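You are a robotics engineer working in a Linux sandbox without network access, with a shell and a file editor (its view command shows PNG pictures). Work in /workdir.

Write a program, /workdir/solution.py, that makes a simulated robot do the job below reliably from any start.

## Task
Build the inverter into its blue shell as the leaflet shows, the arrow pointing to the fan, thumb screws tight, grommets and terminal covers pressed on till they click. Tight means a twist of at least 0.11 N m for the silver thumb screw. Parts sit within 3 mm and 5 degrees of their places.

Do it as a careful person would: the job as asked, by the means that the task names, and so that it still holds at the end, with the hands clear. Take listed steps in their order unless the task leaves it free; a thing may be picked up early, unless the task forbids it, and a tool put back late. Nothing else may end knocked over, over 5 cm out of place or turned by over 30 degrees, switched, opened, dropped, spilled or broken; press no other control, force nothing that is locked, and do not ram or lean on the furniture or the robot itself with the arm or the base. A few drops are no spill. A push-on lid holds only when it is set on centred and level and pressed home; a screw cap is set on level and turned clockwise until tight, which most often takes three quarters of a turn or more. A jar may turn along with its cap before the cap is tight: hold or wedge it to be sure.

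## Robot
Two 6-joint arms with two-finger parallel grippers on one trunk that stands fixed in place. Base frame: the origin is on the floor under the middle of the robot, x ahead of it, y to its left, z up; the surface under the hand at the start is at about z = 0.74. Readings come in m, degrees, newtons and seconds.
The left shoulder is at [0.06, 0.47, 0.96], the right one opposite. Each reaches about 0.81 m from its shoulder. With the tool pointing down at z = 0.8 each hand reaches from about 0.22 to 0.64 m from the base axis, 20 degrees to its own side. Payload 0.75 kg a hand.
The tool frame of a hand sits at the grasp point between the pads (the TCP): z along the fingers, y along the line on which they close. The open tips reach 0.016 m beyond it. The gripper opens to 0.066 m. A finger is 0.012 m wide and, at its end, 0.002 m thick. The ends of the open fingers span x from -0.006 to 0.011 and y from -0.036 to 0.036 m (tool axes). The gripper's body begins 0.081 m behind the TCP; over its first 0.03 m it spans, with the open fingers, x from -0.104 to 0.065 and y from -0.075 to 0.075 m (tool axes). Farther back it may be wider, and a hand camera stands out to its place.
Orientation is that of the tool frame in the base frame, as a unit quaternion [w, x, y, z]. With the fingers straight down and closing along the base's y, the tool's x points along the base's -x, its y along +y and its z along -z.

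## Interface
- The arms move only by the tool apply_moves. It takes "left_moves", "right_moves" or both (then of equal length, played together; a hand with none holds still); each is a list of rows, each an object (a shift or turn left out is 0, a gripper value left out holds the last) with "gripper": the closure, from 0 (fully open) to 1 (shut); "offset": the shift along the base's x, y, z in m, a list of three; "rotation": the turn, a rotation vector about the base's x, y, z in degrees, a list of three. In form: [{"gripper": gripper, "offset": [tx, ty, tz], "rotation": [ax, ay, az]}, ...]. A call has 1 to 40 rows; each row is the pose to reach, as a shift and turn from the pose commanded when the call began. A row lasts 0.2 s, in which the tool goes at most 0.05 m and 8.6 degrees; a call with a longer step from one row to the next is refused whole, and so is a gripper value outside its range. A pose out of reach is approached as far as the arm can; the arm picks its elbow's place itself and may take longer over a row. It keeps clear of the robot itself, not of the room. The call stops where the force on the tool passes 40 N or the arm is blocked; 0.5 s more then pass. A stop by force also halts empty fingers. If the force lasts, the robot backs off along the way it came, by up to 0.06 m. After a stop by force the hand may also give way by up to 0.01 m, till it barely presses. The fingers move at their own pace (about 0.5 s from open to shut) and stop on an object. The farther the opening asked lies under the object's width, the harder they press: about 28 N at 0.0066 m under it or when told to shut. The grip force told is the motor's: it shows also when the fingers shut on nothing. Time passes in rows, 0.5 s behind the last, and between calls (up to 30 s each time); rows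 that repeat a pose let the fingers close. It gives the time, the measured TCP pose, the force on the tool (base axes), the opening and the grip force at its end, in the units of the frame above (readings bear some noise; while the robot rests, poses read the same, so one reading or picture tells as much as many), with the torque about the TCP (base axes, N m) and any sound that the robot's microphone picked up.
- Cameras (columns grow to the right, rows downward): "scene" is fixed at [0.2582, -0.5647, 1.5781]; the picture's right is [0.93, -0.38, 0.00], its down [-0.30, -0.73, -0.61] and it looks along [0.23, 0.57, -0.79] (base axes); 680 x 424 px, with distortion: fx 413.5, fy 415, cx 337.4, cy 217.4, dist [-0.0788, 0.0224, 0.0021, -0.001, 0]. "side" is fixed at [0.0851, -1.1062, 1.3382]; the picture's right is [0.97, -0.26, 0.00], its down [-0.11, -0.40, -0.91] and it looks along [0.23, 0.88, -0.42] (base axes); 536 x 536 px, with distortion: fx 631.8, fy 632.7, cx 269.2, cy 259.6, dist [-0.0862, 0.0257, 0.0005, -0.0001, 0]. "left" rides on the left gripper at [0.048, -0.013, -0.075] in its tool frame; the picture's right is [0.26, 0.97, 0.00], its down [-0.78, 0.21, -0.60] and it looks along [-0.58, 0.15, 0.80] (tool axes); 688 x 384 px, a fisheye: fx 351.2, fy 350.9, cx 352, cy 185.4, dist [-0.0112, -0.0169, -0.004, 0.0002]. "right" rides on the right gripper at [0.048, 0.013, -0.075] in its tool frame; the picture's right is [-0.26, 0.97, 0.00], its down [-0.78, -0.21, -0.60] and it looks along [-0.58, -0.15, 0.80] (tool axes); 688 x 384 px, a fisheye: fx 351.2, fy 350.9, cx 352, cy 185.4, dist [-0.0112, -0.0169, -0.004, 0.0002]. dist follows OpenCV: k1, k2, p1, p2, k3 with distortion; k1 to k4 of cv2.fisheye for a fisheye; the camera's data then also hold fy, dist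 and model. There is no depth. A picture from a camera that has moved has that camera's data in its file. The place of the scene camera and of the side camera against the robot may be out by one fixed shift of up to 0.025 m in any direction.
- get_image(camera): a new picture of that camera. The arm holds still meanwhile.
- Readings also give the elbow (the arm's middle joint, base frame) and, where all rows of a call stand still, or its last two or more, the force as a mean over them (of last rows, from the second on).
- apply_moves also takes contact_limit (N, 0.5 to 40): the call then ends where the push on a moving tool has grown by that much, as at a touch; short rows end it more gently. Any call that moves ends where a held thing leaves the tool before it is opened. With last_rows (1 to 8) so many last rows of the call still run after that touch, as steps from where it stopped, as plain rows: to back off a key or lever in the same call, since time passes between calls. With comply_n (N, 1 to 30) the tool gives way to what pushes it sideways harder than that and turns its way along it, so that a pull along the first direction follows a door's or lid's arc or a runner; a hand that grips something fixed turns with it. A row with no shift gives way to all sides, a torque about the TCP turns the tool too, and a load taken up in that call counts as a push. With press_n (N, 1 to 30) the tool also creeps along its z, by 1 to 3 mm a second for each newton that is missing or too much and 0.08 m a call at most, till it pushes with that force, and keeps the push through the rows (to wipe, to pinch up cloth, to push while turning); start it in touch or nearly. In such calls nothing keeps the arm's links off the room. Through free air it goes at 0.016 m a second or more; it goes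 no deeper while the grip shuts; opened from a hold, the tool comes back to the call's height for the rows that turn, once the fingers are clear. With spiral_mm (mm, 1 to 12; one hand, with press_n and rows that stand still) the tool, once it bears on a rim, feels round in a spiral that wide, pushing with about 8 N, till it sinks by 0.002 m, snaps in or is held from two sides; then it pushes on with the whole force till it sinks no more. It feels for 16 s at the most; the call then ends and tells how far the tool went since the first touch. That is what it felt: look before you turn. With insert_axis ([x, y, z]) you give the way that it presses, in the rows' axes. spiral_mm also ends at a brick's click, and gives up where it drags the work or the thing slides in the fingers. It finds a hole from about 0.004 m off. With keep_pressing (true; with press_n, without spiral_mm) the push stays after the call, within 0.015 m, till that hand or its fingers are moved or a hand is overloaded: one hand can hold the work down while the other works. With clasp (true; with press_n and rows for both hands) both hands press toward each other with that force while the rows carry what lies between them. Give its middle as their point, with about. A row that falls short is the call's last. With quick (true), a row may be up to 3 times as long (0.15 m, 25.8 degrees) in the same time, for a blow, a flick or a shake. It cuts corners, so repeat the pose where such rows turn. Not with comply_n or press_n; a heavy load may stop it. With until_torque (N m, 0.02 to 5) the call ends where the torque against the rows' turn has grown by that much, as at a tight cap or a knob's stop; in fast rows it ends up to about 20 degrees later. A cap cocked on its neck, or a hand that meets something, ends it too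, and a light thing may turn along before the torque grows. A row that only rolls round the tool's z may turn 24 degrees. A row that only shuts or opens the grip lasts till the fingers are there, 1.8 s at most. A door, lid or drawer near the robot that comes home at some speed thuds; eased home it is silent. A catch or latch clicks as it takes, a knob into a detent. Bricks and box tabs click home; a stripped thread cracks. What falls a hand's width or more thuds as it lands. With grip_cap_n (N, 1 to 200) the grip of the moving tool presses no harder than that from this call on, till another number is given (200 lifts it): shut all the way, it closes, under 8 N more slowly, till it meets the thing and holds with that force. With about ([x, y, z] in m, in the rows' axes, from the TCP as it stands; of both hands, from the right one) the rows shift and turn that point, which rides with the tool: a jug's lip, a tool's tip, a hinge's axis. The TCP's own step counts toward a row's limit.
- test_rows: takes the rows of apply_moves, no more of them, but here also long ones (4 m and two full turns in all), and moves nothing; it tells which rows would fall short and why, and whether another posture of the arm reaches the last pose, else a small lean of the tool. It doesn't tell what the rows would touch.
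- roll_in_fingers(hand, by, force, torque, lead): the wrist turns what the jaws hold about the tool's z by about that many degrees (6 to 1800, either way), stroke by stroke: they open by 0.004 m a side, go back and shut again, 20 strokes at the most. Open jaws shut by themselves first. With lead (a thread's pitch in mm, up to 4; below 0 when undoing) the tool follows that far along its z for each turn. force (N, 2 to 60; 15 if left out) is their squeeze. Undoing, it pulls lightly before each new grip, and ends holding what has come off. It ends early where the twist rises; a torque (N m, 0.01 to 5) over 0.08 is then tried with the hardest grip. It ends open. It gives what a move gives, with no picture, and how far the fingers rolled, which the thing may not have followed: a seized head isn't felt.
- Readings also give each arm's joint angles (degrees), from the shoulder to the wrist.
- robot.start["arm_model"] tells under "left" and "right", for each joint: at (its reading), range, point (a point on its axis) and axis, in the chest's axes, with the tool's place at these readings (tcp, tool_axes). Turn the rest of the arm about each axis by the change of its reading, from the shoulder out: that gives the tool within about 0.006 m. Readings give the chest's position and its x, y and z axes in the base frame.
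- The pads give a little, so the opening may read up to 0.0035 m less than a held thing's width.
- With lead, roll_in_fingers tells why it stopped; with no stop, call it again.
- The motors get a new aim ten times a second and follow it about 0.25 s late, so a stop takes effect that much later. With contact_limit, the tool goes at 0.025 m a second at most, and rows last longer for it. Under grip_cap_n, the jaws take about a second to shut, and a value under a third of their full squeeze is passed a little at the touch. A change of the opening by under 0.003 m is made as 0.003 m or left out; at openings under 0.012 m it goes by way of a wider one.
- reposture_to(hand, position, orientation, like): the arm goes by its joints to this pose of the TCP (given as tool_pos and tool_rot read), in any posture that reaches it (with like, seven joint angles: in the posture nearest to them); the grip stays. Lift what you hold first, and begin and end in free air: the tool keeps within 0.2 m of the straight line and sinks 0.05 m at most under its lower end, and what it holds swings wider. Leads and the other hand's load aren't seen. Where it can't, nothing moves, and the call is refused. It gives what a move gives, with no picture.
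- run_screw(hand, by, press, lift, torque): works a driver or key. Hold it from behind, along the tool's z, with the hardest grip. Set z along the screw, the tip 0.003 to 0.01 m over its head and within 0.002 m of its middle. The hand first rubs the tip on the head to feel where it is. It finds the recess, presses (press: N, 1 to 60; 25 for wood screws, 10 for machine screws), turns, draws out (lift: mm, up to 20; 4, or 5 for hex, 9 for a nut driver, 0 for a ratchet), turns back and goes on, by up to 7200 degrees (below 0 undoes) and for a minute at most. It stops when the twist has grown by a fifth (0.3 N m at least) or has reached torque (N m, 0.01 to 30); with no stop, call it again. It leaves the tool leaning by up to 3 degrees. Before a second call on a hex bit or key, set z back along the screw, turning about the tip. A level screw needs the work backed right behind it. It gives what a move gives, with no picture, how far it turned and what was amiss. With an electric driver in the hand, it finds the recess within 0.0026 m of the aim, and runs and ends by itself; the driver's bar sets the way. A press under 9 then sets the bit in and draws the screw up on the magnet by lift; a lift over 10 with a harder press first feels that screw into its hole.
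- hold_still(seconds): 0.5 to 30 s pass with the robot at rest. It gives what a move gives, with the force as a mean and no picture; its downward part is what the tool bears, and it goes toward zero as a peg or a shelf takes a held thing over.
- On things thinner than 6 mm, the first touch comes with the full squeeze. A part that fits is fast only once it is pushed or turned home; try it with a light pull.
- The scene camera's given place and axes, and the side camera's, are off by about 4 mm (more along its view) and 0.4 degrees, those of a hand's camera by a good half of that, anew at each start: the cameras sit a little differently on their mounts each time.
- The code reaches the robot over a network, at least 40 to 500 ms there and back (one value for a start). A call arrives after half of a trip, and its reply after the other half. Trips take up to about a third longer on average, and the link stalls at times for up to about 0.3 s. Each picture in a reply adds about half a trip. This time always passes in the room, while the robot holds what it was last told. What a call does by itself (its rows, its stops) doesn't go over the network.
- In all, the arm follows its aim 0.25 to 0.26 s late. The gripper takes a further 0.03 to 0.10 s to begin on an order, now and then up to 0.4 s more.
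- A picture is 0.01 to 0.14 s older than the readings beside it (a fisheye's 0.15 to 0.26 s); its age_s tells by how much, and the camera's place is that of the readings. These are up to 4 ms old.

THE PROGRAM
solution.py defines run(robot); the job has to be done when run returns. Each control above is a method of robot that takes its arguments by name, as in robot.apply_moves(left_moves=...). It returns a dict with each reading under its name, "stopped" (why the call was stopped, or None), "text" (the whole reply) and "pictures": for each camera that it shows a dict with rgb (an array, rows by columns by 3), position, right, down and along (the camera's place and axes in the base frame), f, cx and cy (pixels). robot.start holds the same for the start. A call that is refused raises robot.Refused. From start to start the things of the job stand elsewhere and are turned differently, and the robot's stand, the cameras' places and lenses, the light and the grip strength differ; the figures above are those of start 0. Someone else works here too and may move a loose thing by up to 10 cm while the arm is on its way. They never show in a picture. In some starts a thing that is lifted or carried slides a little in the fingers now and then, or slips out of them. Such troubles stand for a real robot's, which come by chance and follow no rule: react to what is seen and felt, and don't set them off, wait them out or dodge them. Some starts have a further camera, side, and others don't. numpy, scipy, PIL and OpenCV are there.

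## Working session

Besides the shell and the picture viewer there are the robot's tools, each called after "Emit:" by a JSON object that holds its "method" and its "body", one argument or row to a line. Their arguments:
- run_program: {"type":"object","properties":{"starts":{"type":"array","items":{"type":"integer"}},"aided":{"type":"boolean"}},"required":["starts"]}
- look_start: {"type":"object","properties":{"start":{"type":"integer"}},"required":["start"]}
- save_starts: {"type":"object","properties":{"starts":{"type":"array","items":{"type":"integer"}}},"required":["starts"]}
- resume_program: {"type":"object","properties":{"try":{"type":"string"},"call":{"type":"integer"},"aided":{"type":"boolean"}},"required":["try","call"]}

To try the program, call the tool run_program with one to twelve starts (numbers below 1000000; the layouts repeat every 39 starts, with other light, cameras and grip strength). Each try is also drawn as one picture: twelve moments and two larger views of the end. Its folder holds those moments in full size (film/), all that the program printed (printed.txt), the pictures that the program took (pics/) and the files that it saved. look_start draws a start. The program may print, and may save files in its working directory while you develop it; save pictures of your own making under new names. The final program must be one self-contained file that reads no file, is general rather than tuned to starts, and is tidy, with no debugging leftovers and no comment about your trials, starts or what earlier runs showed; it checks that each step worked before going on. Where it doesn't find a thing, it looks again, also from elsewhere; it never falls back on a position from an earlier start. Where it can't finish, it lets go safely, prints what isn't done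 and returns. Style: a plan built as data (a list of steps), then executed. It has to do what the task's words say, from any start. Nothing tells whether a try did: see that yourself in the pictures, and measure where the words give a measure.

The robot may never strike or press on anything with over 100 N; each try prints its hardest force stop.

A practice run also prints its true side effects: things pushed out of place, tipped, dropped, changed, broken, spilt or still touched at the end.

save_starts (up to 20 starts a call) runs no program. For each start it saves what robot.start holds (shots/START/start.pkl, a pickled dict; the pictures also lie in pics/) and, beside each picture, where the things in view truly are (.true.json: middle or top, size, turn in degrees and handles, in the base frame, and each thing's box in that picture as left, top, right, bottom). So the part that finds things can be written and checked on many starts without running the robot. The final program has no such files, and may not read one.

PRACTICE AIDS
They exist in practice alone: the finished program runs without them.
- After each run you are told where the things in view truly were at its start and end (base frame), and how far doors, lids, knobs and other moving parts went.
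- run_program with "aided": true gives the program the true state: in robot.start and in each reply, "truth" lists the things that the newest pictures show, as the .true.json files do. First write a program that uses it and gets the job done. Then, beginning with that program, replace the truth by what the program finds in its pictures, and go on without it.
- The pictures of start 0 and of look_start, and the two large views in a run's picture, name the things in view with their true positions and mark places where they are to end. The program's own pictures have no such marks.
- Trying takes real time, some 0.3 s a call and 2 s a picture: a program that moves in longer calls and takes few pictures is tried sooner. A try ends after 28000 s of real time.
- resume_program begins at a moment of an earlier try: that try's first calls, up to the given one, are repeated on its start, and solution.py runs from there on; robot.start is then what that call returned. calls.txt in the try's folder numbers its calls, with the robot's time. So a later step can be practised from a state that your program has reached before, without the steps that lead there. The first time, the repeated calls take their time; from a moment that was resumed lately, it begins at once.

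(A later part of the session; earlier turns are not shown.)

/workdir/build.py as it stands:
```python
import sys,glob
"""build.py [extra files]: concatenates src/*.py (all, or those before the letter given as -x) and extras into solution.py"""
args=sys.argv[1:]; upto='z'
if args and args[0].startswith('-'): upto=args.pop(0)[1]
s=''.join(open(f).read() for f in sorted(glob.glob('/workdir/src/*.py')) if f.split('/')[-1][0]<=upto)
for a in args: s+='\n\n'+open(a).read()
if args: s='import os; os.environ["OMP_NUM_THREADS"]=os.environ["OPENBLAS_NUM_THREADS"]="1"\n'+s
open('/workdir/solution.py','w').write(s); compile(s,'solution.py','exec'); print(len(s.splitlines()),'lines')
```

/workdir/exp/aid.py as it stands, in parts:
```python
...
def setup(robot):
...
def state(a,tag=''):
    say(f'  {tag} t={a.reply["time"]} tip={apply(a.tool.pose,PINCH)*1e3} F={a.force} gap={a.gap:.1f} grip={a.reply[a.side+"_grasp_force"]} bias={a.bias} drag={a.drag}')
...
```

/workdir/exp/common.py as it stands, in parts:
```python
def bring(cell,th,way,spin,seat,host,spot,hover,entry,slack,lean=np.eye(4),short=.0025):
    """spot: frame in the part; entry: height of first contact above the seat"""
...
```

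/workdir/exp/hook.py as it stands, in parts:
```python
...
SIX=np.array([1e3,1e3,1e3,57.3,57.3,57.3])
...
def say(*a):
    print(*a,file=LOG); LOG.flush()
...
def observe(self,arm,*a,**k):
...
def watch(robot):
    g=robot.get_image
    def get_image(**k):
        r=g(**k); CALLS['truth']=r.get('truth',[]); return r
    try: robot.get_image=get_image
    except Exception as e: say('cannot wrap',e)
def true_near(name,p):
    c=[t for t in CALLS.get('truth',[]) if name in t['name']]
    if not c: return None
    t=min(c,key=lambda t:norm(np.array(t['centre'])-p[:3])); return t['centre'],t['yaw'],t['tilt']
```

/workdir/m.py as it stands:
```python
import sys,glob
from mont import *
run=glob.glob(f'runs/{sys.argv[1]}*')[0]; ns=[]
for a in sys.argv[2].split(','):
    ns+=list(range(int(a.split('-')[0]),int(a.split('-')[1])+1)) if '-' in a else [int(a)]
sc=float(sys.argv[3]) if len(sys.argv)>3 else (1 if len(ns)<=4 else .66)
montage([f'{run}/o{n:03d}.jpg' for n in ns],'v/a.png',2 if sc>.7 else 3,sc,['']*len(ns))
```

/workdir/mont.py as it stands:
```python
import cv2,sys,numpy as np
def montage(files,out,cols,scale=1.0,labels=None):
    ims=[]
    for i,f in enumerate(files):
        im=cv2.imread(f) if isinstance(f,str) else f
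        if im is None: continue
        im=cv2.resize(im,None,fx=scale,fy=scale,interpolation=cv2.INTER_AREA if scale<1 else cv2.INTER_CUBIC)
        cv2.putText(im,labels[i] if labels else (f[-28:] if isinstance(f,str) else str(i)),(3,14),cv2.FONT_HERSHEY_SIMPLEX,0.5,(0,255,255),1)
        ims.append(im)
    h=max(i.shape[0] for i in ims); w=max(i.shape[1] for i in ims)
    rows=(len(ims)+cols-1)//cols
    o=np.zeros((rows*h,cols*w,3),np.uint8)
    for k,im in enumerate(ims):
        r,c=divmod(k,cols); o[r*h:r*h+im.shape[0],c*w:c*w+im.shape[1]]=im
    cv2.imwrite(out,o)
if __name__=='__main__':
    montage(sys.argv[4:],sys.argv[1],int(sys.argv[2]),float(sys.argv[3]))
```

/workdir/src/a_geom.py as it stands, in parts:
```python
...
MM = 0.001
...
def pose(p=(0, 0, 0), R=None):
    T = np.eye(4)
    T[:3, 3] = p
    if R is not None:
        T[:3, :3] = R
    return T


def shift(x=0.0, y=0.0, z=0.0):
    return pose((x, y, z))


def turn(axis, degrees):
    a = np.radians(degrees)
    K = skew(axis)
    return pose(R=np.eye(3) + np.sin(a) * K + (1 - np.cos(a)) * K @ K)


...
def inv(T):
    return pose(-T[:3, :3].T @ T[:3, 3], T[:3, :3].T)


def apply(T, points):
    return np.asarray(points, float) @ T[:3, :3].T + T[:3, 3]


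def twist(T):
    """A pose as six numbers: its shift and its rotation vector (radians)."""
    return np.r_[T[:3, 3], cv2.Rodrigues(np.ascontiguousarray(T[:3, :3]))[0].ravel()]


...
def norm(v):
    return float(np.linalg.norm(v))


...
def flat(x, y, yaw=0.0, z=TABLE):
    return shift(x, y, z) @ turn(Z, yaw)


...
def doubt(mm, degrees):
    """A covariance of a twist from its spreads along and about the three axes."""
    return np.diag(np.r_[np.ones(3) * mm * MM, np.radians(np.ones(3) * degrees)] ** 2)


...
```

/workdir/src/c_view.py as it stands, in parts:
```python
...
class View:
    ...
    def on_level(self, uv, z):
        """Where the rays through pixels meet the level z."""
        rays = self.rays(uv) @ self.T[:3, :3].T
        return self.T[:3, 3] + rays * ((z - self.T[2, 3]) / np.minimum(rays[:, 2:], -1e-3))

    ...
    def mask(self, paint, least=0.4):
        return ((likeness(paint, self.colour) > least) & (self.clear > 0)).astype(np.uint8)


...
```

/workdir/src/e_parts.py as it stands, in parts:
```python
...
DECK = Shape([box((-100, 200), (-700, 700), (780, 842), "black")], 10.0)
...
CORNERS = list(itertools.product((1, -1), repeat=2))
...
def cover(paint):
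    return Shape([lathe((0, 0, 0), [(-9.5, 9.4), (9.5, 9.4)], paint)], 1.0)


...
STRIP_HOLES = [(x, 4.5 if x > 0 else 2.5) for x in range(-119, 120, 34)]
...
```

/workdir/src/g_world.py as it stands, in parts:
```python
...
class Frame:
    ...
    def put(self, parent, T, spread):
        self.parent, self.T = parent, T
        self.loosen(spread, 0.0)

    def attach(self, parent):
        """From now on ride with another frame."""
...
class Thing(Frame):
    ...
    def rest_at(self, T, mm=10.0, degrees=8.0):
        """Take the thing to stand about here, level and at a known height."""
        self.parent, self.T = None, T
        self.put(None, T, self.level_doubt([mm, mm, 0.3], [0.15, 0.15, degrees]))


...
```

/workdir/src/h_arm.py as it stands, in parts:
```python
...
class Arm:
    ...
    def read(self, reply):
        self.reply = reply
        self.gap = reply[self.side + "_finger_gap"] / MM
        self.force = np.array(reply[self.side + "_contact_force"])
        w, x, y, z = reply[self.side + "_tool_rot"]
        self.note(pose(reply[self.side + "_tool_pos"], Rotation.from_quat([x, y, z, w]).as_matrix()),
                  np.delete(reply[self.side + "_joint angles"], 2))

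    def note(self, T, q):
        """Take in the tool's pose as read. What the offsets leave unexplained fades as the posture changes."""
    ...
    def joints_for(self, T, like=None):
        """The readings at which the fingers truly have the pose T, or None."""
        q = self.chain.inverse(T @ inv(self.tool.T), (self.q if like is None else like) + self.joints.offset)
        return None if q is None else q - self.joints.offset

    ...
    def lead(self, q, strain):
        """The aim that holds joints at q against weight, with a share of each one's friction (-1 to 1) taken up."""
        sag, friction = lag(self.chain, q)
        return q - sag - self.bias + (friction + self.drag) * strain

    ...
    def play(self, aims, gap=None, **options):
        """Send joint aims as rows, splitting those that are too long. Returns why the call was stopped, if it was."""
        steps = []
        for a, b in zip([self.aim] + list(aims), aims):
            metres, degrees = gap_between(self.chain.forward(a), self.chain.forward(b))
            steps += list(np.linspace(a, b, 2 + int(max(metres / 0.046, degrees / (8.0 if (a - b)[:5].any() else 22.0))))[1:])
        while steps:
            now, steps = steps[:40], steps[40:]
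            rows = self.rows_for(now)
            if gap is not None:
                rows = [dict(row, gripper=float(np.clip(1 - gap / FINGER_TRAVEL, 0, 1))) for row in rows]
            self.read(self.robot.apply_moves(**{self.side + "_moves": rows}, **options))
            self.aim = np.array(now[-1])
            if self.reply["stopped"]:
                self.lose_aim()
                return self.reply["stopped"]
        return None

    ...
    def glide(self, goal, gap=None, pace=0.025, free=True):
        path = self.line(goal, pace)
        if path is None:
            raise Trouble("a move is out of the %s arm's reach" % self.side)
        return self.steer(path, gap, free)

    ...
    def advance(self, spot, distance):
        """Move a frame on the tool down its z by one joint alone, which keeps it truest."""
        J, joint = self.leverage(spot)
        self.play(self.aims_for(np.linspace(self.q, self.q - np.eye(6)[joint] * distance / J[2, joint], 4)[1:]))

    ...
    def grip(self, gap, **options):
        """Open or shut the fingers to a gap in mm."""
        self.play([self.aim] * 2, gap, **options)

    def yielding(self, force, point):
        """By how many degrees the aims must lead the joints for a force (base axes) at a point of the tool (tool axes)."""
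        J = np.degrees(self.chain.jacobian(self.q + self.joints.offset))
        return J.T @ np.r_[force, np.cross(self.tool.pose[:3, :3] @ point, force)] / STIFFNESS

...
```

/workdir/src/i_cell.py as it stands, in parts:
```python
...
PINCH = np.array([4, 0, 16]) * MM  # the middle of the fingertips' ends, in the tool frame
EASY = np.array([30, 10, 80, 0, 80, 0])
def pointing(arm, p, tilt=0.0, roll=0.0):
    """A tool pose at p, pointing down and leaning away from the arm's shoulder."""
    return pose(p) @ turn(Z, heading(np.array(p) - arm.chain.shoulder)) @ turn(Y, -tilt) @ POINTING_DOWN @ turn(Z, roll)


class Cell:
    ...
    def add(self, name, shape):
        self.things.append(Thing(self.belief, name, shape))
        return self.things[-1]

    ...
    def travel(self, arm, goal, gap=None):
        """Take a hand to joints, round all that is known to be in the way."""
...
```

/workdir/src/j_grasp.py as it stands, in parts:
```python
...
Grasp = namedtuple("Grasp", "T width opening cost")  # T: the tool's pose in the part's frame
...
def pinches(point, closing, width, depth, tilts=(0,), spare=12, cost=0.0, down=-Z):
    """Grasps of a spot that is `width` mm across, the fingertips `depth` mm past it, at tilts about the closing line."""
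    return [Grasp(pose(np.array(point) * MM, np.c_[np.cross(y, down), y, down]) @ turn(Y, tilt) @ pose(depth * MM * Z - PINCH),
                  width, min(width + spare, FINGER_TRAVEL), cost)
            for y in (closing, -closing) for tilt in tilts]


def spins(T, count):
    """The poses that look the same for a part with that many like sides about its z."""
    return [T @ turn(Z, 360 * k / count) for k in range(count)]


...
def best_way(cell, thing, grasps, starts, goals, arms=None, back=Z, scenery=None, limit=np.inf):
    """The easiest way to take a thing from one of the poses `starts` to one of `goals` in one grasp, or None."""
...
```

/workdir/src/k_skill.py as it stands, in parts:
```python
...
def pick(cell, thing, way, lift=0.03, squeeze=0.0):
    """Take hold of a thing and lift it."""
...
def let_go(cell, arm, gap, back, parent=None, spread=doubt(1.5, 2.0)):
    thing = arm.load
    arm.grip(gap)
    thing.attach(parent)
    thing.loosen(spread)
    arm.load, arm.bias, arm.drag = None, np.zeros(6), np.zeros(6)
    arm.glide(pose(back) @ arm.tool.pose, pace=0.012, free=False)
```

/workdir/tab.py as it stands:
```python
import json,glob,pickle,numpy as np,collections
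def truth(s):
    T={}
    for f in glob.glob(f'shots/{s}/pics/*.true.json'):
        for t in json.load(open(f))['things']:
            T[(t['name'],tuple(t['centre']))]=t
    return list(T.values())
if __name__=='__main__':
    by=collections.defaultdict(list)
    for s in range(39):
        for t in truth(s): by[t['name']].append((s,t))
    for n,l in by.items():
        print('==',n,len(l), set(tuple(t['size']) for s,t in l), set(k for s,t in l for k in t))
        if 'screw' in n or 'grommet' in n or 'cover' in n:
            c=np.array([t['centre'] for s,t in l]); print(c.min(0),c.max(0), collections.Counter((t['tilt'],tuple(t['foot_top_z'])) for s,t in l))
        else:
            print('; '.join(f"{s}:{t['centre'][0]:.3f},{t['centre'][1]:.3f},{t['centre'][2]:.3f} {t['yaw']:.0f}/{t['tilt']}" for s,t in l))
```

```bash
cd /workdir; python - <<'E'
s=open('/workdir/src/h_arm.py').read()
s=s.replace("""            steps += list(np.linspace(a, b, 2 + int(max(metres / 0.046, degrees / (8.0 if (a - b)[:5].any() else 22.0))))[1:])""","""            rows = max(metres / 0.046, degrees / 8.0) if (a - b)[:5].any() else abs(a - b)[5] / 22.0
            steps += list(np.linspace(a, b, 2 + int(rows))[1:])""")
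open('/workdir/src/h_arm.py','w').write(s)
E
cat > exp/e6.py <<'E'
def run(robot):
    watch(robot)
    cell,P=setup(robot); shell=P['lower'][0]; up=P['upper'][0]; L,R=cell.arms; st=P['strip'][0]
    up.attach(shell)
    G=pinches((0,0,0),Y,14.8,3,(45,-45,55,-55,35,-35),spare=12)[:6]
    slots=[shift(x*MM,0,.014+(.0075 if r<3 else .0045)) for x,r in STRIP_HOLES]
    holes=[shift(a*.101,b*.0375,.031+.0075) for a,b in CORNERS]
    top=[Grasp(turn(X,180)@shift(z=.0025-.016),14.8,28,0)]
    for n in range(2):
        ways=[(best_way(cell,g,G,[g.pose@turn(Z,k*180) for k in (0,1)],[T for h in slots for T in spins(st.pose@shift(z=.005)@h,24)]),g) for g in P['screw']]
        say([w[0] and round(w[0].cost,2) for w in ways]); ways=[w for w in ways if w[0]]
        if not ways: break
        way,th=min(ways,key=lambda w:w[0].cost); a=way.arm; P['screw'].remove(th)
        tr=lambda: true_near('screw',th.pose[:3,3])
        seat=shift(z=-.005)@inv(st.pose)@way.place.pose
        note('screw',n,a.side,round(way.cost,2),way.pick.q.round(),way.place.q.round(),seat[:3,3]*1e3)
        spin=pick(cell,th,way); state(a,'picked'); say('  inhand',twist(way.grasp.T@th.T@spin)*SIX,tr())
        entry=.014+.0175-seat[2,3]
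        goal,where,S=bring(cell,th,way,spin,seat,st,shift(z=-.0175),.03,entry,(.35,.35,1.2,2,2,5)); say(tr(),true_near('strip',st.pose[:3,3]))
        a.advance(S(),.0025+.003); state(a,f'advanced {where()}'); cell.observe(a); say('  seen',where(),tr())
        a.glide(goal(.004),pace=.002,free=False); state(a,f'down {where()}'); cell.observe(a); say('  seen',where(),tr())
        a.grip(19); cell.observe(a)
        let_go(cell,a,way.grasp.opening,-.03*a.tool.pose[:3,2]+.01*Z,st,doubt(1,5)); th.put(st,seat,doubt([.7,.7,.3],[2,2,.1])); cell.observe(a); say('  result',twist(inv(seat)@th.T)*SIX,tr())
        w=best_way(cell,th,top,spins(th.pose,24),[T for h in holes for T in spins(up.pose@shift(z=.008)@h,12)])
        if not w: say('no top grasp'); continue
        a=w.arm; seat=shift(z=-.008)@inv(up.pose)@w.place.pose; holes=[h for h in holes if norm((h-seat)[:3,3])>.01]
        note('top',a.side,w.pick.q.round(),w.place.q.round())
        spin=pick(cell,th,w); state(a,'picked'); say('  inhand',twist(w.grasp.T@th.T@spin)*SIX,tr())
        q=w.place.q.copy(); d=a.chain.sense*(-140*a.chain.sense-q[5]); 
        seat=seat@turn(Z,-d); q[5]=-140*a.chain.sense; w=w._replace(place=w.place._replace(q=q))
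        goal,where,S=bring(cell,th,w,spin,seat,up,shift(z=-.0175),.03,.010,(.35,.35,1.2,1,1,9)); say(tr(),true_near('upper',up.pose[:3,3]),true_near('lower',up.pose[:3,3]),a.q)
        a.advance(S(),.0025+.002); state(a,f'advanced {where()}'); cell.observe(a); say('  seen',where(),tr())
        base=a.aim; tip=S()[:3,3]
        a.play([base+a.yielding(-5*Z,tip)]*3); state(a,f'pressed {where()}'); cell.observe(a); say('   ',tr())
        e6=np.eye(6)[5]*a.chain.sense
        def stroke(total,parts,look=False):
            for k in range(parts):
                a.play([a.aim+e6*total/parts]*2)
                if look: cell.observe(a)
                say(f'   roll q={a.q[5]:.1f} lag={(a.aim-a.q)[5]*a.chain.sense:.2f} Mz={a.reply[a.side+"_moment"][2]} F={a.force} gap={a.gap:.1f} tip={apply(inv(up.pose@seat)@a.tool.pose,[0,0,.016])*1e3}',tr() if look else '')
                if abs((a.aim-a.q)[5])>1.9: return True
        stroke(280,7,n==0)
        a.play([a.lead(a.q,0)]*2); a.grip(24); th.attach(up); a.load=None; cell.observe(a); say('   released',tr())
        a.play([a.aim-e6*280]*2)
        T=a.tool.pose; a.glide(shift(z=(up.pose@seat)[2,3]-.003-apply(T,[0,0,.016])[2])@T,pace=.003,free=False)
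        for k in range(11):
            a.grip(0); done=stroke(280,7)
            a.grip(24); cell.observe(a); say('   ',k,tr(),true_near('upper',up.pose[:3,3]))
            if done: break
            a.play([a.aim-e6*280]*2)
        a.glide(shift(z=.04)@a.tool.pose,free=False); cell.observe(a); say('  end',tr())
E
python build.py exp/hook.py exp/aid.py exp/common.py exp/e6.py
```

```text
1376 lines
```

Emit:
{"method": "resume_program", "body": {
  "try": "014_start27",
  "call": 123,
  "aided": true
}}

```text
start 27: the program ran to its end; ended at 580 s after 214 calls; force stops 0; side effects: none; picture: runs/018_start27/film.png
truly, at the start (base frame, m): blue lower shell middle [0.388, -0.063, 0.769], turned 91.0 degrees; pale green insulating liner middle [0.425, 0.245, 0.758], turned -90.0 degrees; tested circuit board middle [0.298, 0.236, 0.764], turned -19.0 degrees; pink thermal pad middle [0.49, 0.241, 0.745], turned -88.0 degrees; blue finned upper shell middle [0.343, -0.472, 0.761], turned 93.0 degrees; black fan end middle [0.47, -0.249, 0.771], turned 180.0 degrees; black outlet end middle [0.47, -0.32, 0.77], turned 0.0 degrees; black rubber grommet middle [0.54, -0.044, 0.749], turned 99.0 degrees; silver thumb screw middle [0.323, 0.105, 0.747], turned 103.0 degrees; black rubber grommet middle [0.537, 0.005, 0.749], turned -156.0 degrees; silver thumb screw middle [0.258, -0.213, 0.747], turned -85.0 degrees; black rubber grommet middle [0.218, 0.037, 0.749], turned 100.0 degrees; silver thumb screw middle [0.402, 0.094, 0.747], turned -140.0 degrees; black rubber grommet middle [0.21, -0.059, 0.749], turned -29.0 degrees; silver thumb screw middle [0.354, -0.299, 0.747], turned -62.0 degrees; black terminal cover middle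 [0.659, -0.304, 0.749], turned 76.0 degrees
truly, at the end (base frame, m): blue lower shell middle [0.389, -0.062, 0.769], turned 91.0 degrees; pale green insulating liner middle [0.425, 0.245, 0.758], turned -90.0 degrees; tested circuit board middle [0.298, 0.236, 0.764], turned -19.0 degrees; pink thermal pad middle [0.49, 0.241, 0.745], turned -88.0 degrees; blue finned upper shell middle [0.389, -0.063, 0.791], turned -89.0 degrees; black fan end middle [0.39, -0.179, 0.771], turned 1.0 degrees; black outlet end middle [0.388, 0.043, 0.77], turned -179.0 degrees; black rubber grommet middle [0.54, -0.044, 0.749], turned 99.0 degrees; silver thumb screw middle [0.323, 0.105, 0.747], turned 103.0 degrees; black rubber grommet middle [0.537, 0.005, 0.749], turned -156.0 degrees; silver thumb screw middle [0.258, -0.213, 0.747], turned -85.0 degrees; black rubber grommet middle [0.218, 0.037, 0.749], turned 100.0 degrees; silver thumb screw middle [0.403, 0.033, 0.809], turned -136.0 degrees; black rubber grommet middle [0.21, -0.059, 0.749], turned -29.0 degrees; silver thumb screw middle [0.354, -0.299, 0.747], turned -62.0 degrees; black terminal cover middle [0.659, -0.304, 0.749], turned 76.0 degrees
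```

```bash
cd /workdir; grep -v '^ o' runs/018_start27/log.txt | cut -c1-190 | sed 's/bias=.*//' | awk '/roll q/{n++; if(n>14) next} {print}' | tail -75
```

```text
== calib
[None, None, np.float64(3.57), np.float64(5.27)]
== screw 0 left 3.57 [33. 55. 69. 34. 73. 56.] [  40.   48.   92.   52.   76. -142.] [119.    0.   18.5]
  settle n=0 left=0.84 [ 0.11  0.84  0.46  0.13 -0.17  0.07]
  picked t=291.0 tip=[408.08  96.87 773.07] F=[ 7.4 -6.2 -3. ] gap=13.4 grip=33.4 
  inhand [-0.23  0.   -1.16  0.    0.14  0.  ] ([0.403, 0.095, 0.776], 141.0, 90)
  hover [ 1.69 -1.04 44.38  0.39 -0.07  0.2 ]
  glided [-1.53  0.68 18.31  0.03  0.5   0.09]
  seen [-1.42  0.36 18.22  0.11  0.68  0.18]
  settle n=5 left=1.41 [-0.32  1.75  2.62  0.17  1.24 -0.02]
  seen [-0.27  1.74 15.68  0.25  1.39 -0.02] sd [0.72 0.27 0.27 0.54 0.56 1.49]
  settle n=1 left=0.99 [-0.56  0.66  2.13 -0.21  1.61 -0.02]
([0.261, 0.087, 0.768], 29.0, 1) None
  advanced [-0.1  -0.83 10.1  -0.7   1.58  0.13] t=314.8 tip=[258.23  87.06 767.36] F=[-0.7  1.1 -0.8] gap=13.4 grip=32.8 
  seen [-0.25 -0.8  10.19 -0.67  1.62  0.11] ([0.26, 0.089, 0.762], 29.0, 2)
  down [-0.11  0.22  4.15 -0.29 -0.04  0.27] t=318.0 tip=[259.04  86.43 761.48] F=[-1.3  0.7 -1.9] gap=13.4 grip=33.2 
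  seen [-0.05  0.1   4.21 -0.26 -0.04  0.24] ([0.26, 0.089, 0.756], 30.0, 0)
  result [0. 0. 0. 0. 0. 0.] ([0.26, 0.089, 0.754], 29.0, 10)
== top left [  62.   33.  100.   -1.   48. -119.] [  50.   53.   49.   -1.   79. -101.]
  settle n=3 left=0.60 [ 0.37 -0.6   0.05 -0.44 -0.2   0.04]
  picked t=344.6 tip=[265.58  87.04 786.95] F=[ 2.4 -4.6 -0.1] gap=13.7 grip=32.9 
  inhand [-0.24 -0.23  0.22  0.    0.59  0.18] ([0.261, 0.088, 0.785], 29.0, 4)
  hover [-2.26  0.28 41.48 -0.03 -0.15  0.3 ]
  glided [ 0.03 -0.22 14.5   0.02  0.   -0.28]
  seen [-0.02 -0.16 14.84  0.18 -0.07 -0.25]
  settle n=2 left=0.47 [ 0.53  0.54  2.12  0.2   0.06 -0.42]
  seen [ 0.57  0.44 12.12  0.29  0.02 -0.33] sd [0.39 0.25 0.75 1.25 0.94 1.45]
  settle n=0 left=0.35 [ 0.57  0.46  2.12  0.29  0.02 -0.33]
([0.427, 0.037, 0.817], -59.0, 2) ([0.39, -0.063, 0.791], -89.0, 0) ([0.389, -0.062, 0.769], 91.0, 0) [ 49.79  52.6   48.72  -0.99  79.31 139.33]
  advanced [-0.51 -0.59  7.61 -0.06  0.39 -0.33] t=365.8 tip=[427.34  33.02 814.04] F=[-6.8  7.  -1.8] gap=13.4 grip=33.3 
  seen [-0.5  -0.56  7.63 -0.02  0.44 -0.32] ([0.426, 0.038, 0.813], -59.0, 2)
  pressed [-0.81 -0.94  5.03 -0.01  0.44 -0.32] t=367.9 tip=[426.98  33.3  811.43] F=[ 3.4 -3.6  0.9] gap=13.4 grip=33.0 
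    ([0.425, 0.038, 0.81], -59.0, 1)
   roll q=99.5 lag=0.31 Mz=0.04 F=[-7.1  7.5  0.6] gap=13.4 tip=[-1.27 -0.39  3.73] ([0.425, 0.039, 0.811], -99.0, 2)
   roll q=59.4 lag=0.14 Mz=0.04 F=[ 2.1 -2.9  0.9] gap=13.4 tip=[-0.17  0.34  3.26] ([0.425, 0.039, 0.811], -139.0, 2)
   roll q=19.3 lag=0.11 Mz=0.01 F=[-8.  10.1 -0.9] gap=13.4 tip=[-0.27 -0.24  3.35] ([0.424, 0.04, 0.811], -179.0, 2)
   roll q=-20.6 lag=0.17 Mz=0.02 F=[-1.8  3.7  0.7] gap=13.4 tip=[0.24 0.15 3.02] ([0.425, 0.04, 0.811], 141.0, 2)
   roll q=-60.3 lag=0.42 Mz=0.03 F=[-6.   6.  -0.5] gap=13.4 tip=[-0.06 -0.92  2.89] ([0.425, 0.04, 0.811], 101.0, 1)
   roll q=-100.3 lag=0.49 Mz=0.02 F=[-0.2  1.9  1.4] gap=13.4 tip=[ 0.08 -1.11  2.78] ([0.425, 0.039, 0.811], 61.0, 1)
   roll q=-140.5 lag=0.26 Mz=0.03 F=[ 0.7 -0.9  0.2] gap=13.4 tip=[-0.08 -1.47  2.2 ] ([0.425, 0.039, 0.81], 21.0, 1)
   released ([0.415, 0.046, 0.809], 47.0, 90)
   roll q=99.5 lag=0.41 Mz=0.04 F=[-3.2  4.1 -0.3] gap=0.0 tip=[-1.82 -0.45 -2.54] 
   roll q=59.0 lag=0.00 Mz=-0.03 F=[ 4.5 -5.  -0.1] gap=0.0 tip=[-1.3  -0.76 -2.42] 
   roll q=19.1 lag=0.07 Mz=0.03 F=[ 1.5 -1.1  0.5] gap=0.0 tip=[-1.17 -0.7  -1.02] 
   roll q=-20.7 lag=0.25 Mz=0.01 F=[ 2.8 -3.2  0.2] gap=0.0 tip=[-0.44  0.31 -0.82] 
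   roll q=-60.7 lag=0.26 Mz=0.05 F=[-4.1  4.5 -0.1] gap=0.0 tip=[-0.55  0.59  1.18] 
   roll q=-100.6 lag=0.37 Mz=0.0 F=[-2.1  2.9  0.4] gap=0.0 tip=[0.19 0.14 0.8 ] 
   roll q=-140.7 lag=0.30 Mz=0.01 F=[-7.  10.3 -0.5] gap=0.0 tip=[0.04 0.44 0.89] 
    0 ([0.406, 0.033, 0.807], -114.0, 65) ([0.389, -0.063, 0.791], -89.0, 0)
    1 ([0.403, 0.034, 0.809], -130.0, 90) ([0.389, -0.063, 0.791], -89.0, 0)
    2 ([0.403, 0.033, 0.809], -135.0, 90) ([0.389, -0.063, 0.791], -89.0, 0)
    3 ([0.403, 0.033, 0.809], -135.0, 90) ([0.389, -0.063, 0.791], -89.0, 0)
    4 ([0.403, 0.033, 0.809], -136.0, 90) ([0.389, -0.063, 0.791], -89.0, 0)
    5 ([0.403, 0.033, 0.809], -136.0, 90) ([0.389, -0.063, 0.791], -89.0, 0)
    6 ([0.403, 0.033, 0.809], -136.0, 90) ([0.389, -0.063, 0.791], -89.0, 0)
    7 ([0.403, 0.033, 0.809], -136.0, 90) ([0.389, -0.063, 0.791], -89.0, 0)
    8 ([0.403, 0.033, 0.809], -136.0, 90) ([0.389, -0.063, 0.791], -89.0, 0)
    9 ([0.403, 0.033, 0.809], -136.0, 90) ([0.389, -0.063, 0.791], -89.0, 0)
    10 ([0.403, 0.033, 0.809], -136.0, 90) ([0.389, -0.063, 0.791], -89.0, 0)
  end ([0.403, 0.033, 0.809], -136.0, 90)
[None, None, None]
```

```bash
cd /workdir; grep -n -E ' 36[3-9]\.| 37[0-2]\.' runs/018_start27/calls.txt | cut -c1-150; python m.py 018 19-22 1
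```

```text
190:190 363.2 s apply_moves
191:191 363.4 s get_image
192:192 365.8 s apply_moves
193:193 366.0 s get_image
194:194 367.9 s apply_moves
195:195 368.1 s get_image
196:196 370.2 s apply_moves
197:197 370.4 s get_image
198:198 372.5 s apply_moves
199:199 372.8 s get_image
```

View /workdir/v/a.png

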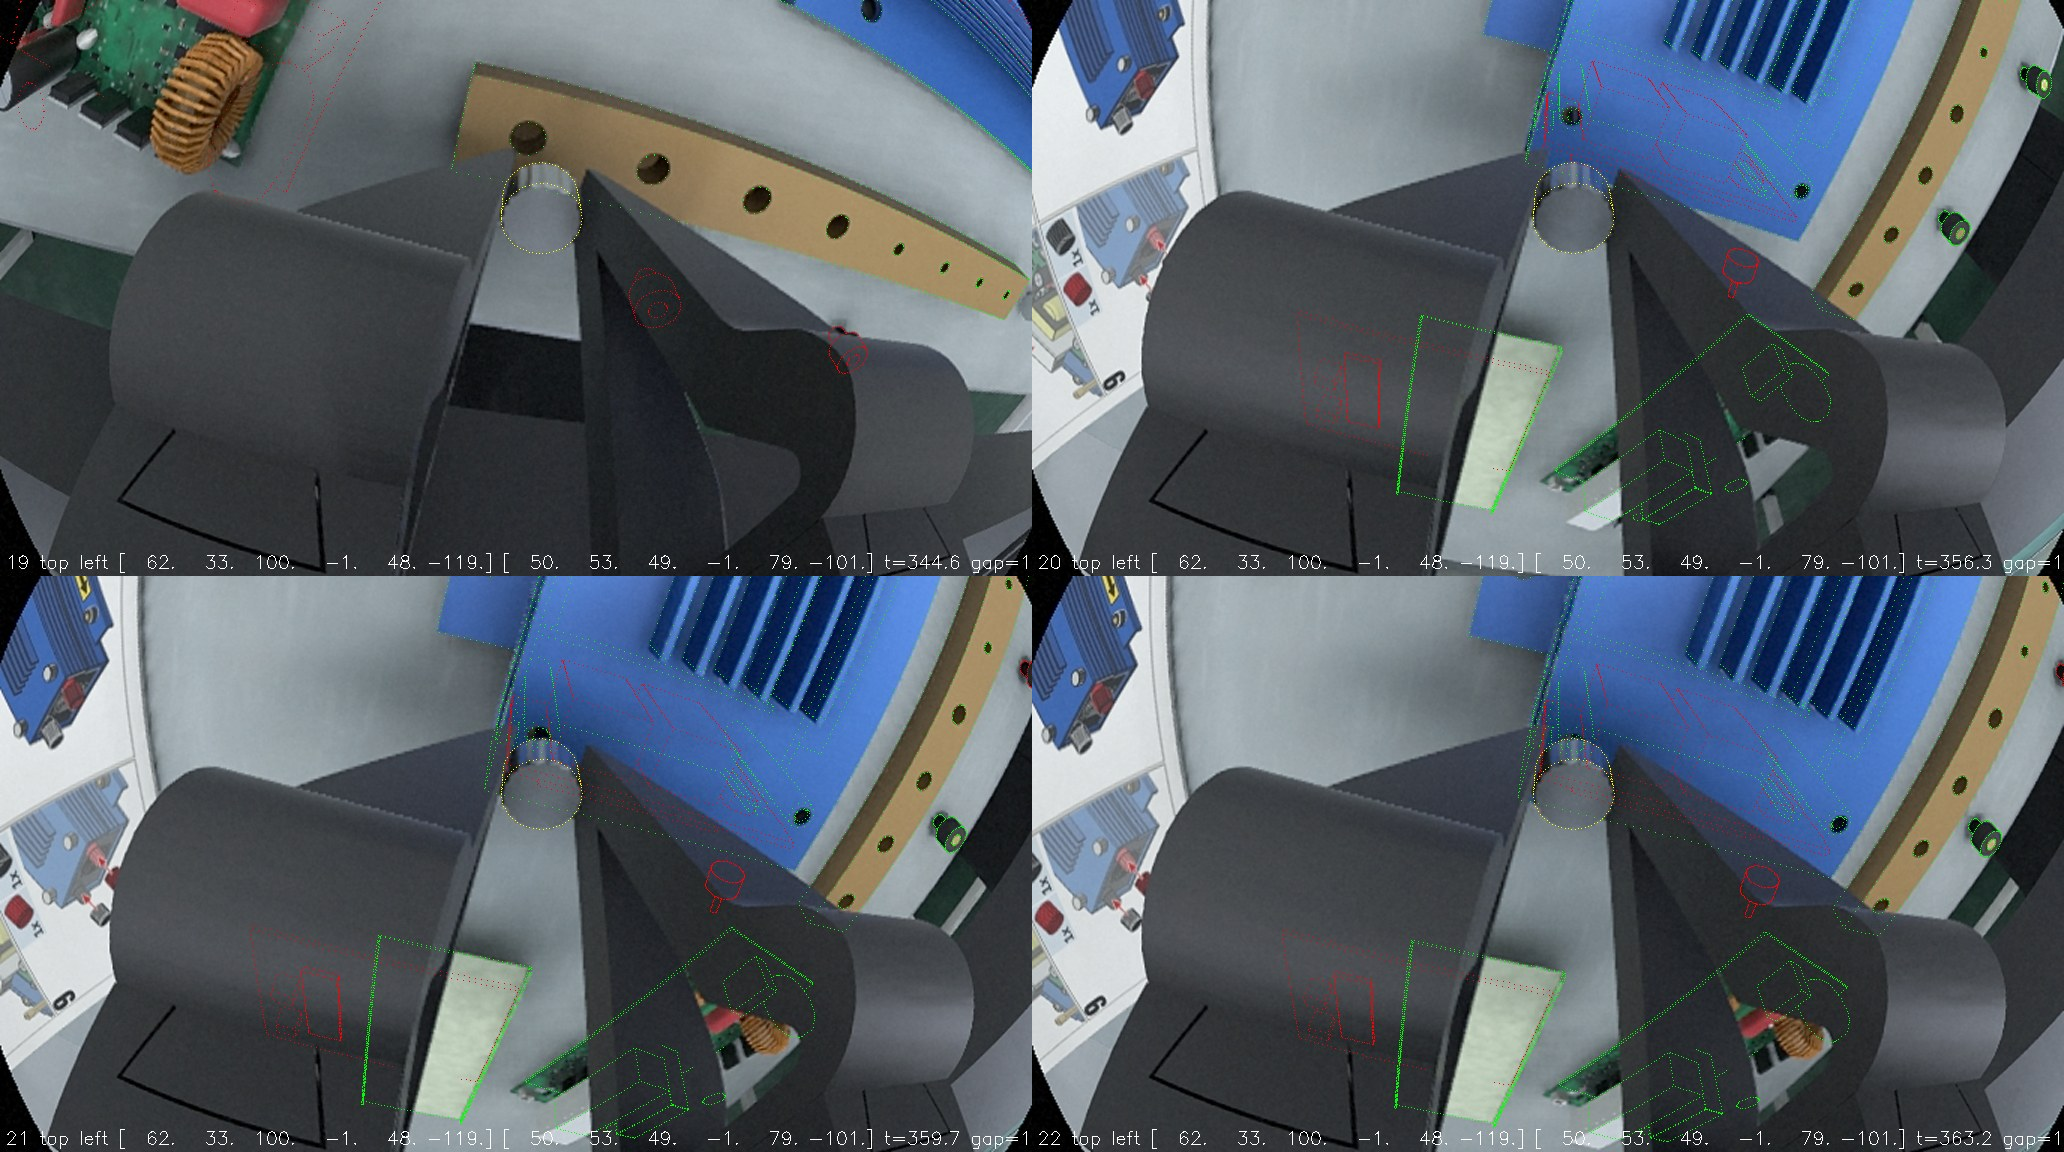

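```bash
cd /workdir; cat > exp/e7.py <<'E'
def run(robot):
    watch(robot); side='left'
    def show(tag,r,pic=True):
        if pic: robot.get_image(camera=side)
        say(tag,np.array(r[side+'_tool_pos'])*1e3,'q6',r[side+'_joint angles'][6],'F',r[side+'_contact_force'],'Mz',r[side+'_moment'][2],'gap',r[side+'_finger_gap'],true_near('screw',np.array(r[side+'_tool_pos'])) if pic else '',
            [l for l in r['text'].split('\n') if l and not l.startswith(('time','left','right','chest','stops so'))])
        return r
    def axis(r):
        w,x,y,z=r[side+'_tool_rot']; return Rotation.from_quat([x,y,z,w]).as_matrix()[:,2]
    mv=lambda rows,**k: robot.apply_moves(**{side+'_moves':rows},**k)
    r=show('start',robot.start)
    r=show('press',mv([{}]*8,press_n=5))
    for k in range(7):
        r=show('turn',mv([{'rotation':(axis(r)*d).tolist()} for d in range(8,41,8)],press_n=5))
    r=show('spiral',mv([{}]*3,press_n=8,spiral_mm=2))
    for k in range(3):
        r=show('back',mv([{'rotation':(-axis(r)*d).tolist()} for d in range(8,89,8)],press_n=5))
    for k in range(3):
        r=show('turn',mv([{'rotation':(axis(r)*d).tolist()} for d in range(8,89,8)],press_n=5))
    r=show('open',mv([{'gripper':.65}]*3))
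E
python build.py exp/hook.py exp/e7.py
```

```text
1275 lines
```

Emit:
{"method": "resume_program", "body": {
  "try": "018_start27",
  "call": 194,
  "aided": true
}}

```text
start 27: the program ran to its end; ended at 425 s after 33 calls; force stops 0; side effects: cs upper is still touched; picture: runs/019_start27/film.png
truly, at the start (base frame, m): blue lower shell middle [0.388, -0.063, 0.769], turned 91.0 degrees; pale green insulating liner middle [0.425, 0.245, 0.758], turned -90.0 degrees; tested circuit board middle [0.298, 0.236, 0.764], turned -19.0 degrees; pink thermal pad middle [0.49, 0.241, 0.745], turned -88.0 degrees; blue finned upper shell middle [0.343, -0.472, 0.761], turned 93.0 degrees; black fan end middle [0.47, -0.249, 0.771], turned 180.0 degrees; black outlet end middle [0.47, -0.32, 0.77], turned 0.0 degrees; black rubber grommet middle [0.54, -0.044, 0.749], turned 99.0 degrees; silver thumb screw middle [0.323, 0.105, 0.747], turned 103.0 degrees; black rubber grommet middle [0.537, 0.005, 0.749], turned -156.0 degrees; silver thumb screw middle [0.258, -0.213, 0.747], turned -85.0 degrees; black rubber grommet middle [0.218, 0.037, 0.749], turned 100.0 degrees; silver thumb screw middle [0.402, 0.094, 0.747], turned -140.0 degrees; black rubber grommet middle [0.21, -0.059, 0.749], turned -29.0 degrees; silver thumb screw middle [0.354, -0.299, 0.747], turned -62.0 degrees; black terminal cover middle [0.659, -0.304, 0.749], turned 76.0 degrees
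truly, at the end (base frame, m): blue lower shell middle [0.392, -0.058, 0.769], turned 92.0 degrees; pale green insulating liner middle [0.425, 0.245, 0.758], turned -90.0 degrees; tested circuit board middle [0.298, 0.236, 0.764], turned -19.0 degrees; pink thermal pad middle [0.49, 0.241, 0.745], turned -88.0 degrees; blue finned upper shell middle [0.392, -0.057, 0.791], turned -89.0 degrees; black fan end middle [0.395, -0.175, 0.771], turned 2.0 degrees; black outlet end middle [0.389, 0.048, 0.77], turned -178.0 degrees; black rubber grommet middle [0.54, -0.044, 0.749], turned 99.0 degrees; silver thumb screw middle [0.323, 0.105, 0.747], turned 103.0 degrees; black rubber grommet middle [0.537, 0.005, 0.749], turned -156.0 degrees; silver thumb screw middle [0.258, -0.213, 0.747], turned -85.0 degrees; black rubber grommet middle [0.218, 0.037, 0.749], turned 100.0 degrees; silver thumb screw middle [0.426, 0.045, 0.806], turned 26.0 degrees; black rubber grommet middle [0.21, -0.059, 0.749], turned -29.0 degrees; silver thumb screw middle [0.354, -0.299, 0.747], turned -62.0 degrees; black terminal cover middle [0.659, -0.304, 0.749], turned 76.0 degrees
```

```bash
cd /workdir; cat runs/019_start27/log.txt | cut -c1-300; python -c "
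from tab import *
print([t for t in truth(27) if 'screw' in t['name'] or 'cover' in t['name']][-2:])"
```

```text
start [427.2  41.1 828.8] q6 139.3 F [2.6, -2.8, 2.0] Mz -0.01 gap 0.0134 ([0.425, 0.038, 0.81], -59.0, 1) []
press [427.3  41.2 825.1] q6 139.3 F [-2.1, 1.4, 7.6] Mz -0.05 gap 0.0134 ([0.425, 0.039, 0.807], -59.0, 0) []
turn [427.4  41.2 824.9] q6 99.3 F [2.4, -0.5, 15.6] Mz 0.04 gap 0.0134 ([0.425, 0.039, 0.807], -99.0, 0) []
turn [427.3  41.2 824.9] q6 59.1 F [0.9, -1.3, 7.1] Mz 0.02 gap 0.0134 ([0.425, 0.039, 0.807], -139.0, 0) []
turn [427.5  41.  824.8] q6 18.8 F [-10.6, 14.2, 6.9] Mz 0.0 gap 0.0134 ([0.425, 0.039, 0.806], -179.0, 0) []
turn [427.6  40.9 824.6] q6 -21.0 F [-0.1, 0.8, 12.2] Mz 0.02 gap 0.0134 ([0.426, 0.039, 0.806], 142.0, 0) []
turn [427.6  40.8 824.9] q6 -61.3 F [-12.0, 13.8, 7.3] Mz -0.03 gap 0.0137 ([0.426, 0.039, 0.806], 102.0, 0) []
turn [427.5  41.  824.7] q6 -101.4 F [-4.2, 4.2, 7.0] Mz 0.03 gap 0.0134 ([0.426, 0.039, 0.806], 61.0, 0) []
turn [427.6  41.  824.5] q6 -141.3 F [-3.8, 4.5, 10.1] Mz 0.06 gap 0.0134 ([0.426, 0.039, 0.806], 22.0, 0) []
spiral [429.   46.5 821.1] q6 -143.8 F [1.6, -8.3, 16.1] Mz -0.03 gap 0.0137 ([0.426, 0.044, 0.806], 22.0, 0) ['the left tool went since the first touch: [0.0013, 0.0055, -0.0029]']
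back [428.4  47.8 820.8] q6 -57.4 F [-13.9, 6.9, 4.4] Mz -0.03 gap 0.0137 ([0.426, 0.044, 0.806], 107.0, 0) []
back [427.   47.1 820.7] q6 30.5 F [-9.8, 4.5, 7.8] Mz -0.08 gap 0.0137 ([0.426, 0.044, 0.807], -163.0, 0) []
back [427.8  45.8 820.1] q6 118.5 F [-11.4, 5.8, 5.4] Mz -0.02 gap 0.0137 ([0.426, 0.044, 0.807], -77.0, 0) []
turn [427.7  46.9 818.8] q6 31.3 F [5.9, -14.1, 11.1] Mz 0.02 gap 0.0134 ([0.426, 0.044, 0.807], -162.0, 0) []
turn [428.4  47.7 819.2] q6 -56.9 F [-10.3, 4.4, 2.3] Mz 0.14 gap 0.0134 ([0.426, 0.044, 0.806], 110.0, 0) []
turn [429.1  47.1 819.3] q6 -145.3 F [-11.2, 3.9, 3.2] Mz 0.07 gap 0.0134 ([0.426, 0.045, 0.806], 26.0, 0) []
open [428.6  46.2 819.6] q6 -145.6 F [3.2, -3.4, 0.9] Mz -0.05 gap 0.0233 ([0.426, 0.045, 0.806], 26.0, 0) []
[{'name': 'silver thumb screw', 'centre': [0.354, -0.299, 0.747], 'size': [0.015, 0.015, 0.022], 'yaw': -62.0, 'tilt': 90, 'foot_top_z': [0.74, 0.755], 'box': [74, 17, 90, 34]}, {'name': 'black terminal cover', 'centre': [0.659, -0.304, 0.749], 'size': [0.019, 0.019, 0.019], 'yaw': 76.0, 'tilt': 0, 'foot_top_z': [0.74, 0.759]}]
```

```bash
cd /workdir
cat > exp/e8.py <<'E'
def run(robot):
    watch(robot)
    cell,P=setup(robot); shell=P['lower'][0]; up=P['upper'][0]; fan=P['fan'][0]; L,R=cell.arms
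    for t in (up,fan,P['outlet'][0]): t.attach(shell)
    black=P['cover'][0]
    c=black.pose[:3,3]; cell.travel(R,R.joints_for(pointing(R,c+[-.06,0,.09],25,0),EASY)); v=cell.observe(R)
    n,lab,st,cen=cv2.connectedComponentsWithStats(v.mask('red')); pts=[v.on_level(cen[k],.75)[0] for k in range(1,n) if st[k,4]>60]
    p=min(pts,key=lambda p:norm(p-c)); say('red',pts); red=cell.add('red',cover('red')); red.rest_at(flat(p[0],p[1],0,.7495),4,.1); cell.observe(R)
    G=pinches((0,0,1),Y,18.8,3,(45,-45,55,-55,35,-35),spare=12)[:6]
    H=[g for x in (-45,45,0) for g in pinches((x,0,42),Y,41.6,8,(0,15,-15,30,-30),spare=14,cost=abs(x+45)/60)]
    for th,x in ((black,-.0271),(red,.0271)):
        seats=spins(shift(x,-.0165,.042)@turn(X,90),24); back=(fan.pose@seats[0])[:3,2]
        tr=lambda: (true_near('cover',th.pose[:3,3]),true_near('fan',th.pose[:3,3]))
        way=best_way(cell,th,G,spins(th.pose,24),[fan.pose@s@shift(z=.005) for s in seats],back=back)
        if not way: say('NO WAY'); continue
        a=way.arm; b=L if a is R else R; seat=inv(fan.pose)@way.place.pose@shift(z=-.005)
        note(th.name,a.side,round(way.cost,2),way.pick.q.round(),way.place.q.round(),way.grasp.T[:3,2])
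        spin=pick(cell,th,way); state(a,'picked'); say('  inhand',twist(way.grasp.T@th.T@spin)*SIX,tr())
        goal,where,S=bring(cell,th,way,spin,seat,fan,shift(z=-.0095),.025,.017,(.4,.4,1.2,1.5,1.5,5)); say(tr())
        a.advance(S(),.0025+.003); state(a,f'advanced {where()}'); cell.observe(a); say('  seen',where(),tr())
        for h in (.009,.004,0):
            a.glide(goal(h),pace=.002,free=False); state(a,f'h={h} {where()}'); cell.observe(a); say('  seen',where(),tr())
        hw=best_way(cell,up,H,[up.pose],[up.pose],arms=[b],scenery=[(DECK,np.eye(4))]); note('hold',hw.pick.q.round(),hw.grasp.T[:3,3])
        cell.travel(b,b.joints_for(up.pose@hw.grasp.T@shift(z=-.03),hw.pick.q),hw.grasp.opening); cell.observe(b); b.glide(up.pose@hw.grasp.T,pace=.005); b.grip(0); state(b,'holding')
        base,hb=a.lead(a.q,0),b.aim; tip=S()[:3,3]; into=-back
        for F in (5,10,15,20,25,30,35):
            b.play([hb+b.yielding(-F*into*.8-10*Z,PINCH)]*2)
            a.play([base+a.yielding(F*into,tip)]*3); state(a,f'F={F} {where()}'); state(b,'   b'); cell.observe(a); say('  seen',where(),tr())
            if 'heard' in a.reply['text']: break
        for k in (.5,0):
            a.play([a.lead(a.q,0)+a.yielding(k*F*into,tip)]*2); b.play([b.lead(b.q,0)+b.yielding(-k*F*into*.8,PINCH)]*2)
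        b.grip(hw.grasp.opening); b.glide(shift(z=.04)@b.tool.pose,free=False)
        let_go(cell,a,way.grasp.opening,-.04*a.tool.pose[:3,2],fan,doubt(1,2)); cell.observe(a); say('  result',twist(inv(seat)@th.T@spin)*SIX,tr())
E
python build.py exp/hook.py exp/aid.py exp/common.py exp/e8.py
```

```text
1358 lines
```

Emit:
{"method": "resume_program", "body": {
  "try": "014_start27",
  "call": 123,
  "aided": true
}}

```text
start 27: the program ran to its end; ended at 482 s after 155 calls; force stops 0; side effects: none; picture: runs/020_start27/film.png
truly, at the start (base frame, m): blue lower shell middle [0.388, -0.063, 0.769], turned 91.0 degrees; pale green insulating liner middle [0.425, 0.245, 0.758], turned -90.0 degrees; tested circuit board middle [0.298, 0.236, 0.764], turned -19.0 degrees; pink thermal pad middle [0.49, 0.241, 0.745], turned -88.0 degrees; blue finned upper shell middle [0.343, -0.472, 0.761], turned 93.0 degrees; black fan end middle [0.47, -0.249, 0.771], turned 180.0 degrees; black outlet end middle [0.47, -0.32, 0.77], turned 0.0 degrees; black rubber grommet middle [0.54, -0.044, 0.749], turned 99.0 degrees; silver thumb screw middle [0.323, 0.105, 0.747], turned 103.0 degrees; black rubber grommet middle [0.537, 0.005, 0.749], turned -156.0 degrees; silver thumb screw middle [0.258, -0.213, 0.747], turned -85.0 degrees; black rubber grommet middle [0.218, 0.037, 0.749], turned 100.0 degrees; silver thumb screw middle [0.402, 0.094, 0.747], turned -140.0 degrees; black rubber grommet middle [0.21, -0.059, 0.749], turned -29.0 degrees; silver thumb screw middle [0.354, -0.299, 0.747], turned -62.0 degrees; black terminal cover middle [0.659, -0.304, 0.749], turned 76.0 degrees
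truly, at the end (base frame, m): blue lower shell middle [0.373, -0.036, 0.769], turned 94.0 degrees; pale green insulating liner middle [0.425, 0.245, 0.758], turned -90.0 degrees; tested circuit board middle [0.298, 0.236, 0.764], turned -19.0 degrees; pink thermal pad middle [0.49, 0.241, 0.745], turned -88.0 degrees; blue finned upper shell middle [0.373, -0.038, 0.791], turned -87.0 degrees; black fan end middle [0.38, -0.153, 0.771], turned 4.0 degrees; black outlet end middle [0.367, 0.069, 0.77], turned -176.0 degrees; black rubber grommet middle [0.54, -0.044, 0.749], turned 99.0 degrees; silver thumb screw middle [0.323, 0.105, 0.747], turned 103.0 degrees; black rubber grommet middle [0.537, 0.005, 0.749], turned -156.0 degrees; silver thumb screw middle [0.258, -0.213, 0.747], turned -85.0 degrees; black rubber grommet middle [0.218, 0.037, 0.749], turned 100.0 degrees; silver thumb screw middle [0.401, 0.095, 0.747], turned 130.0 degrees; black rubber grommet middle [0.21, -0.059, 0.749], turned -29.0 degrees; silver thumb screw middle [0.354, -0.299, 0.747], turned -62.0 degrees; black terminal cover middle [0.354, -0.168, 0.786], turned 5.0 degrees
```

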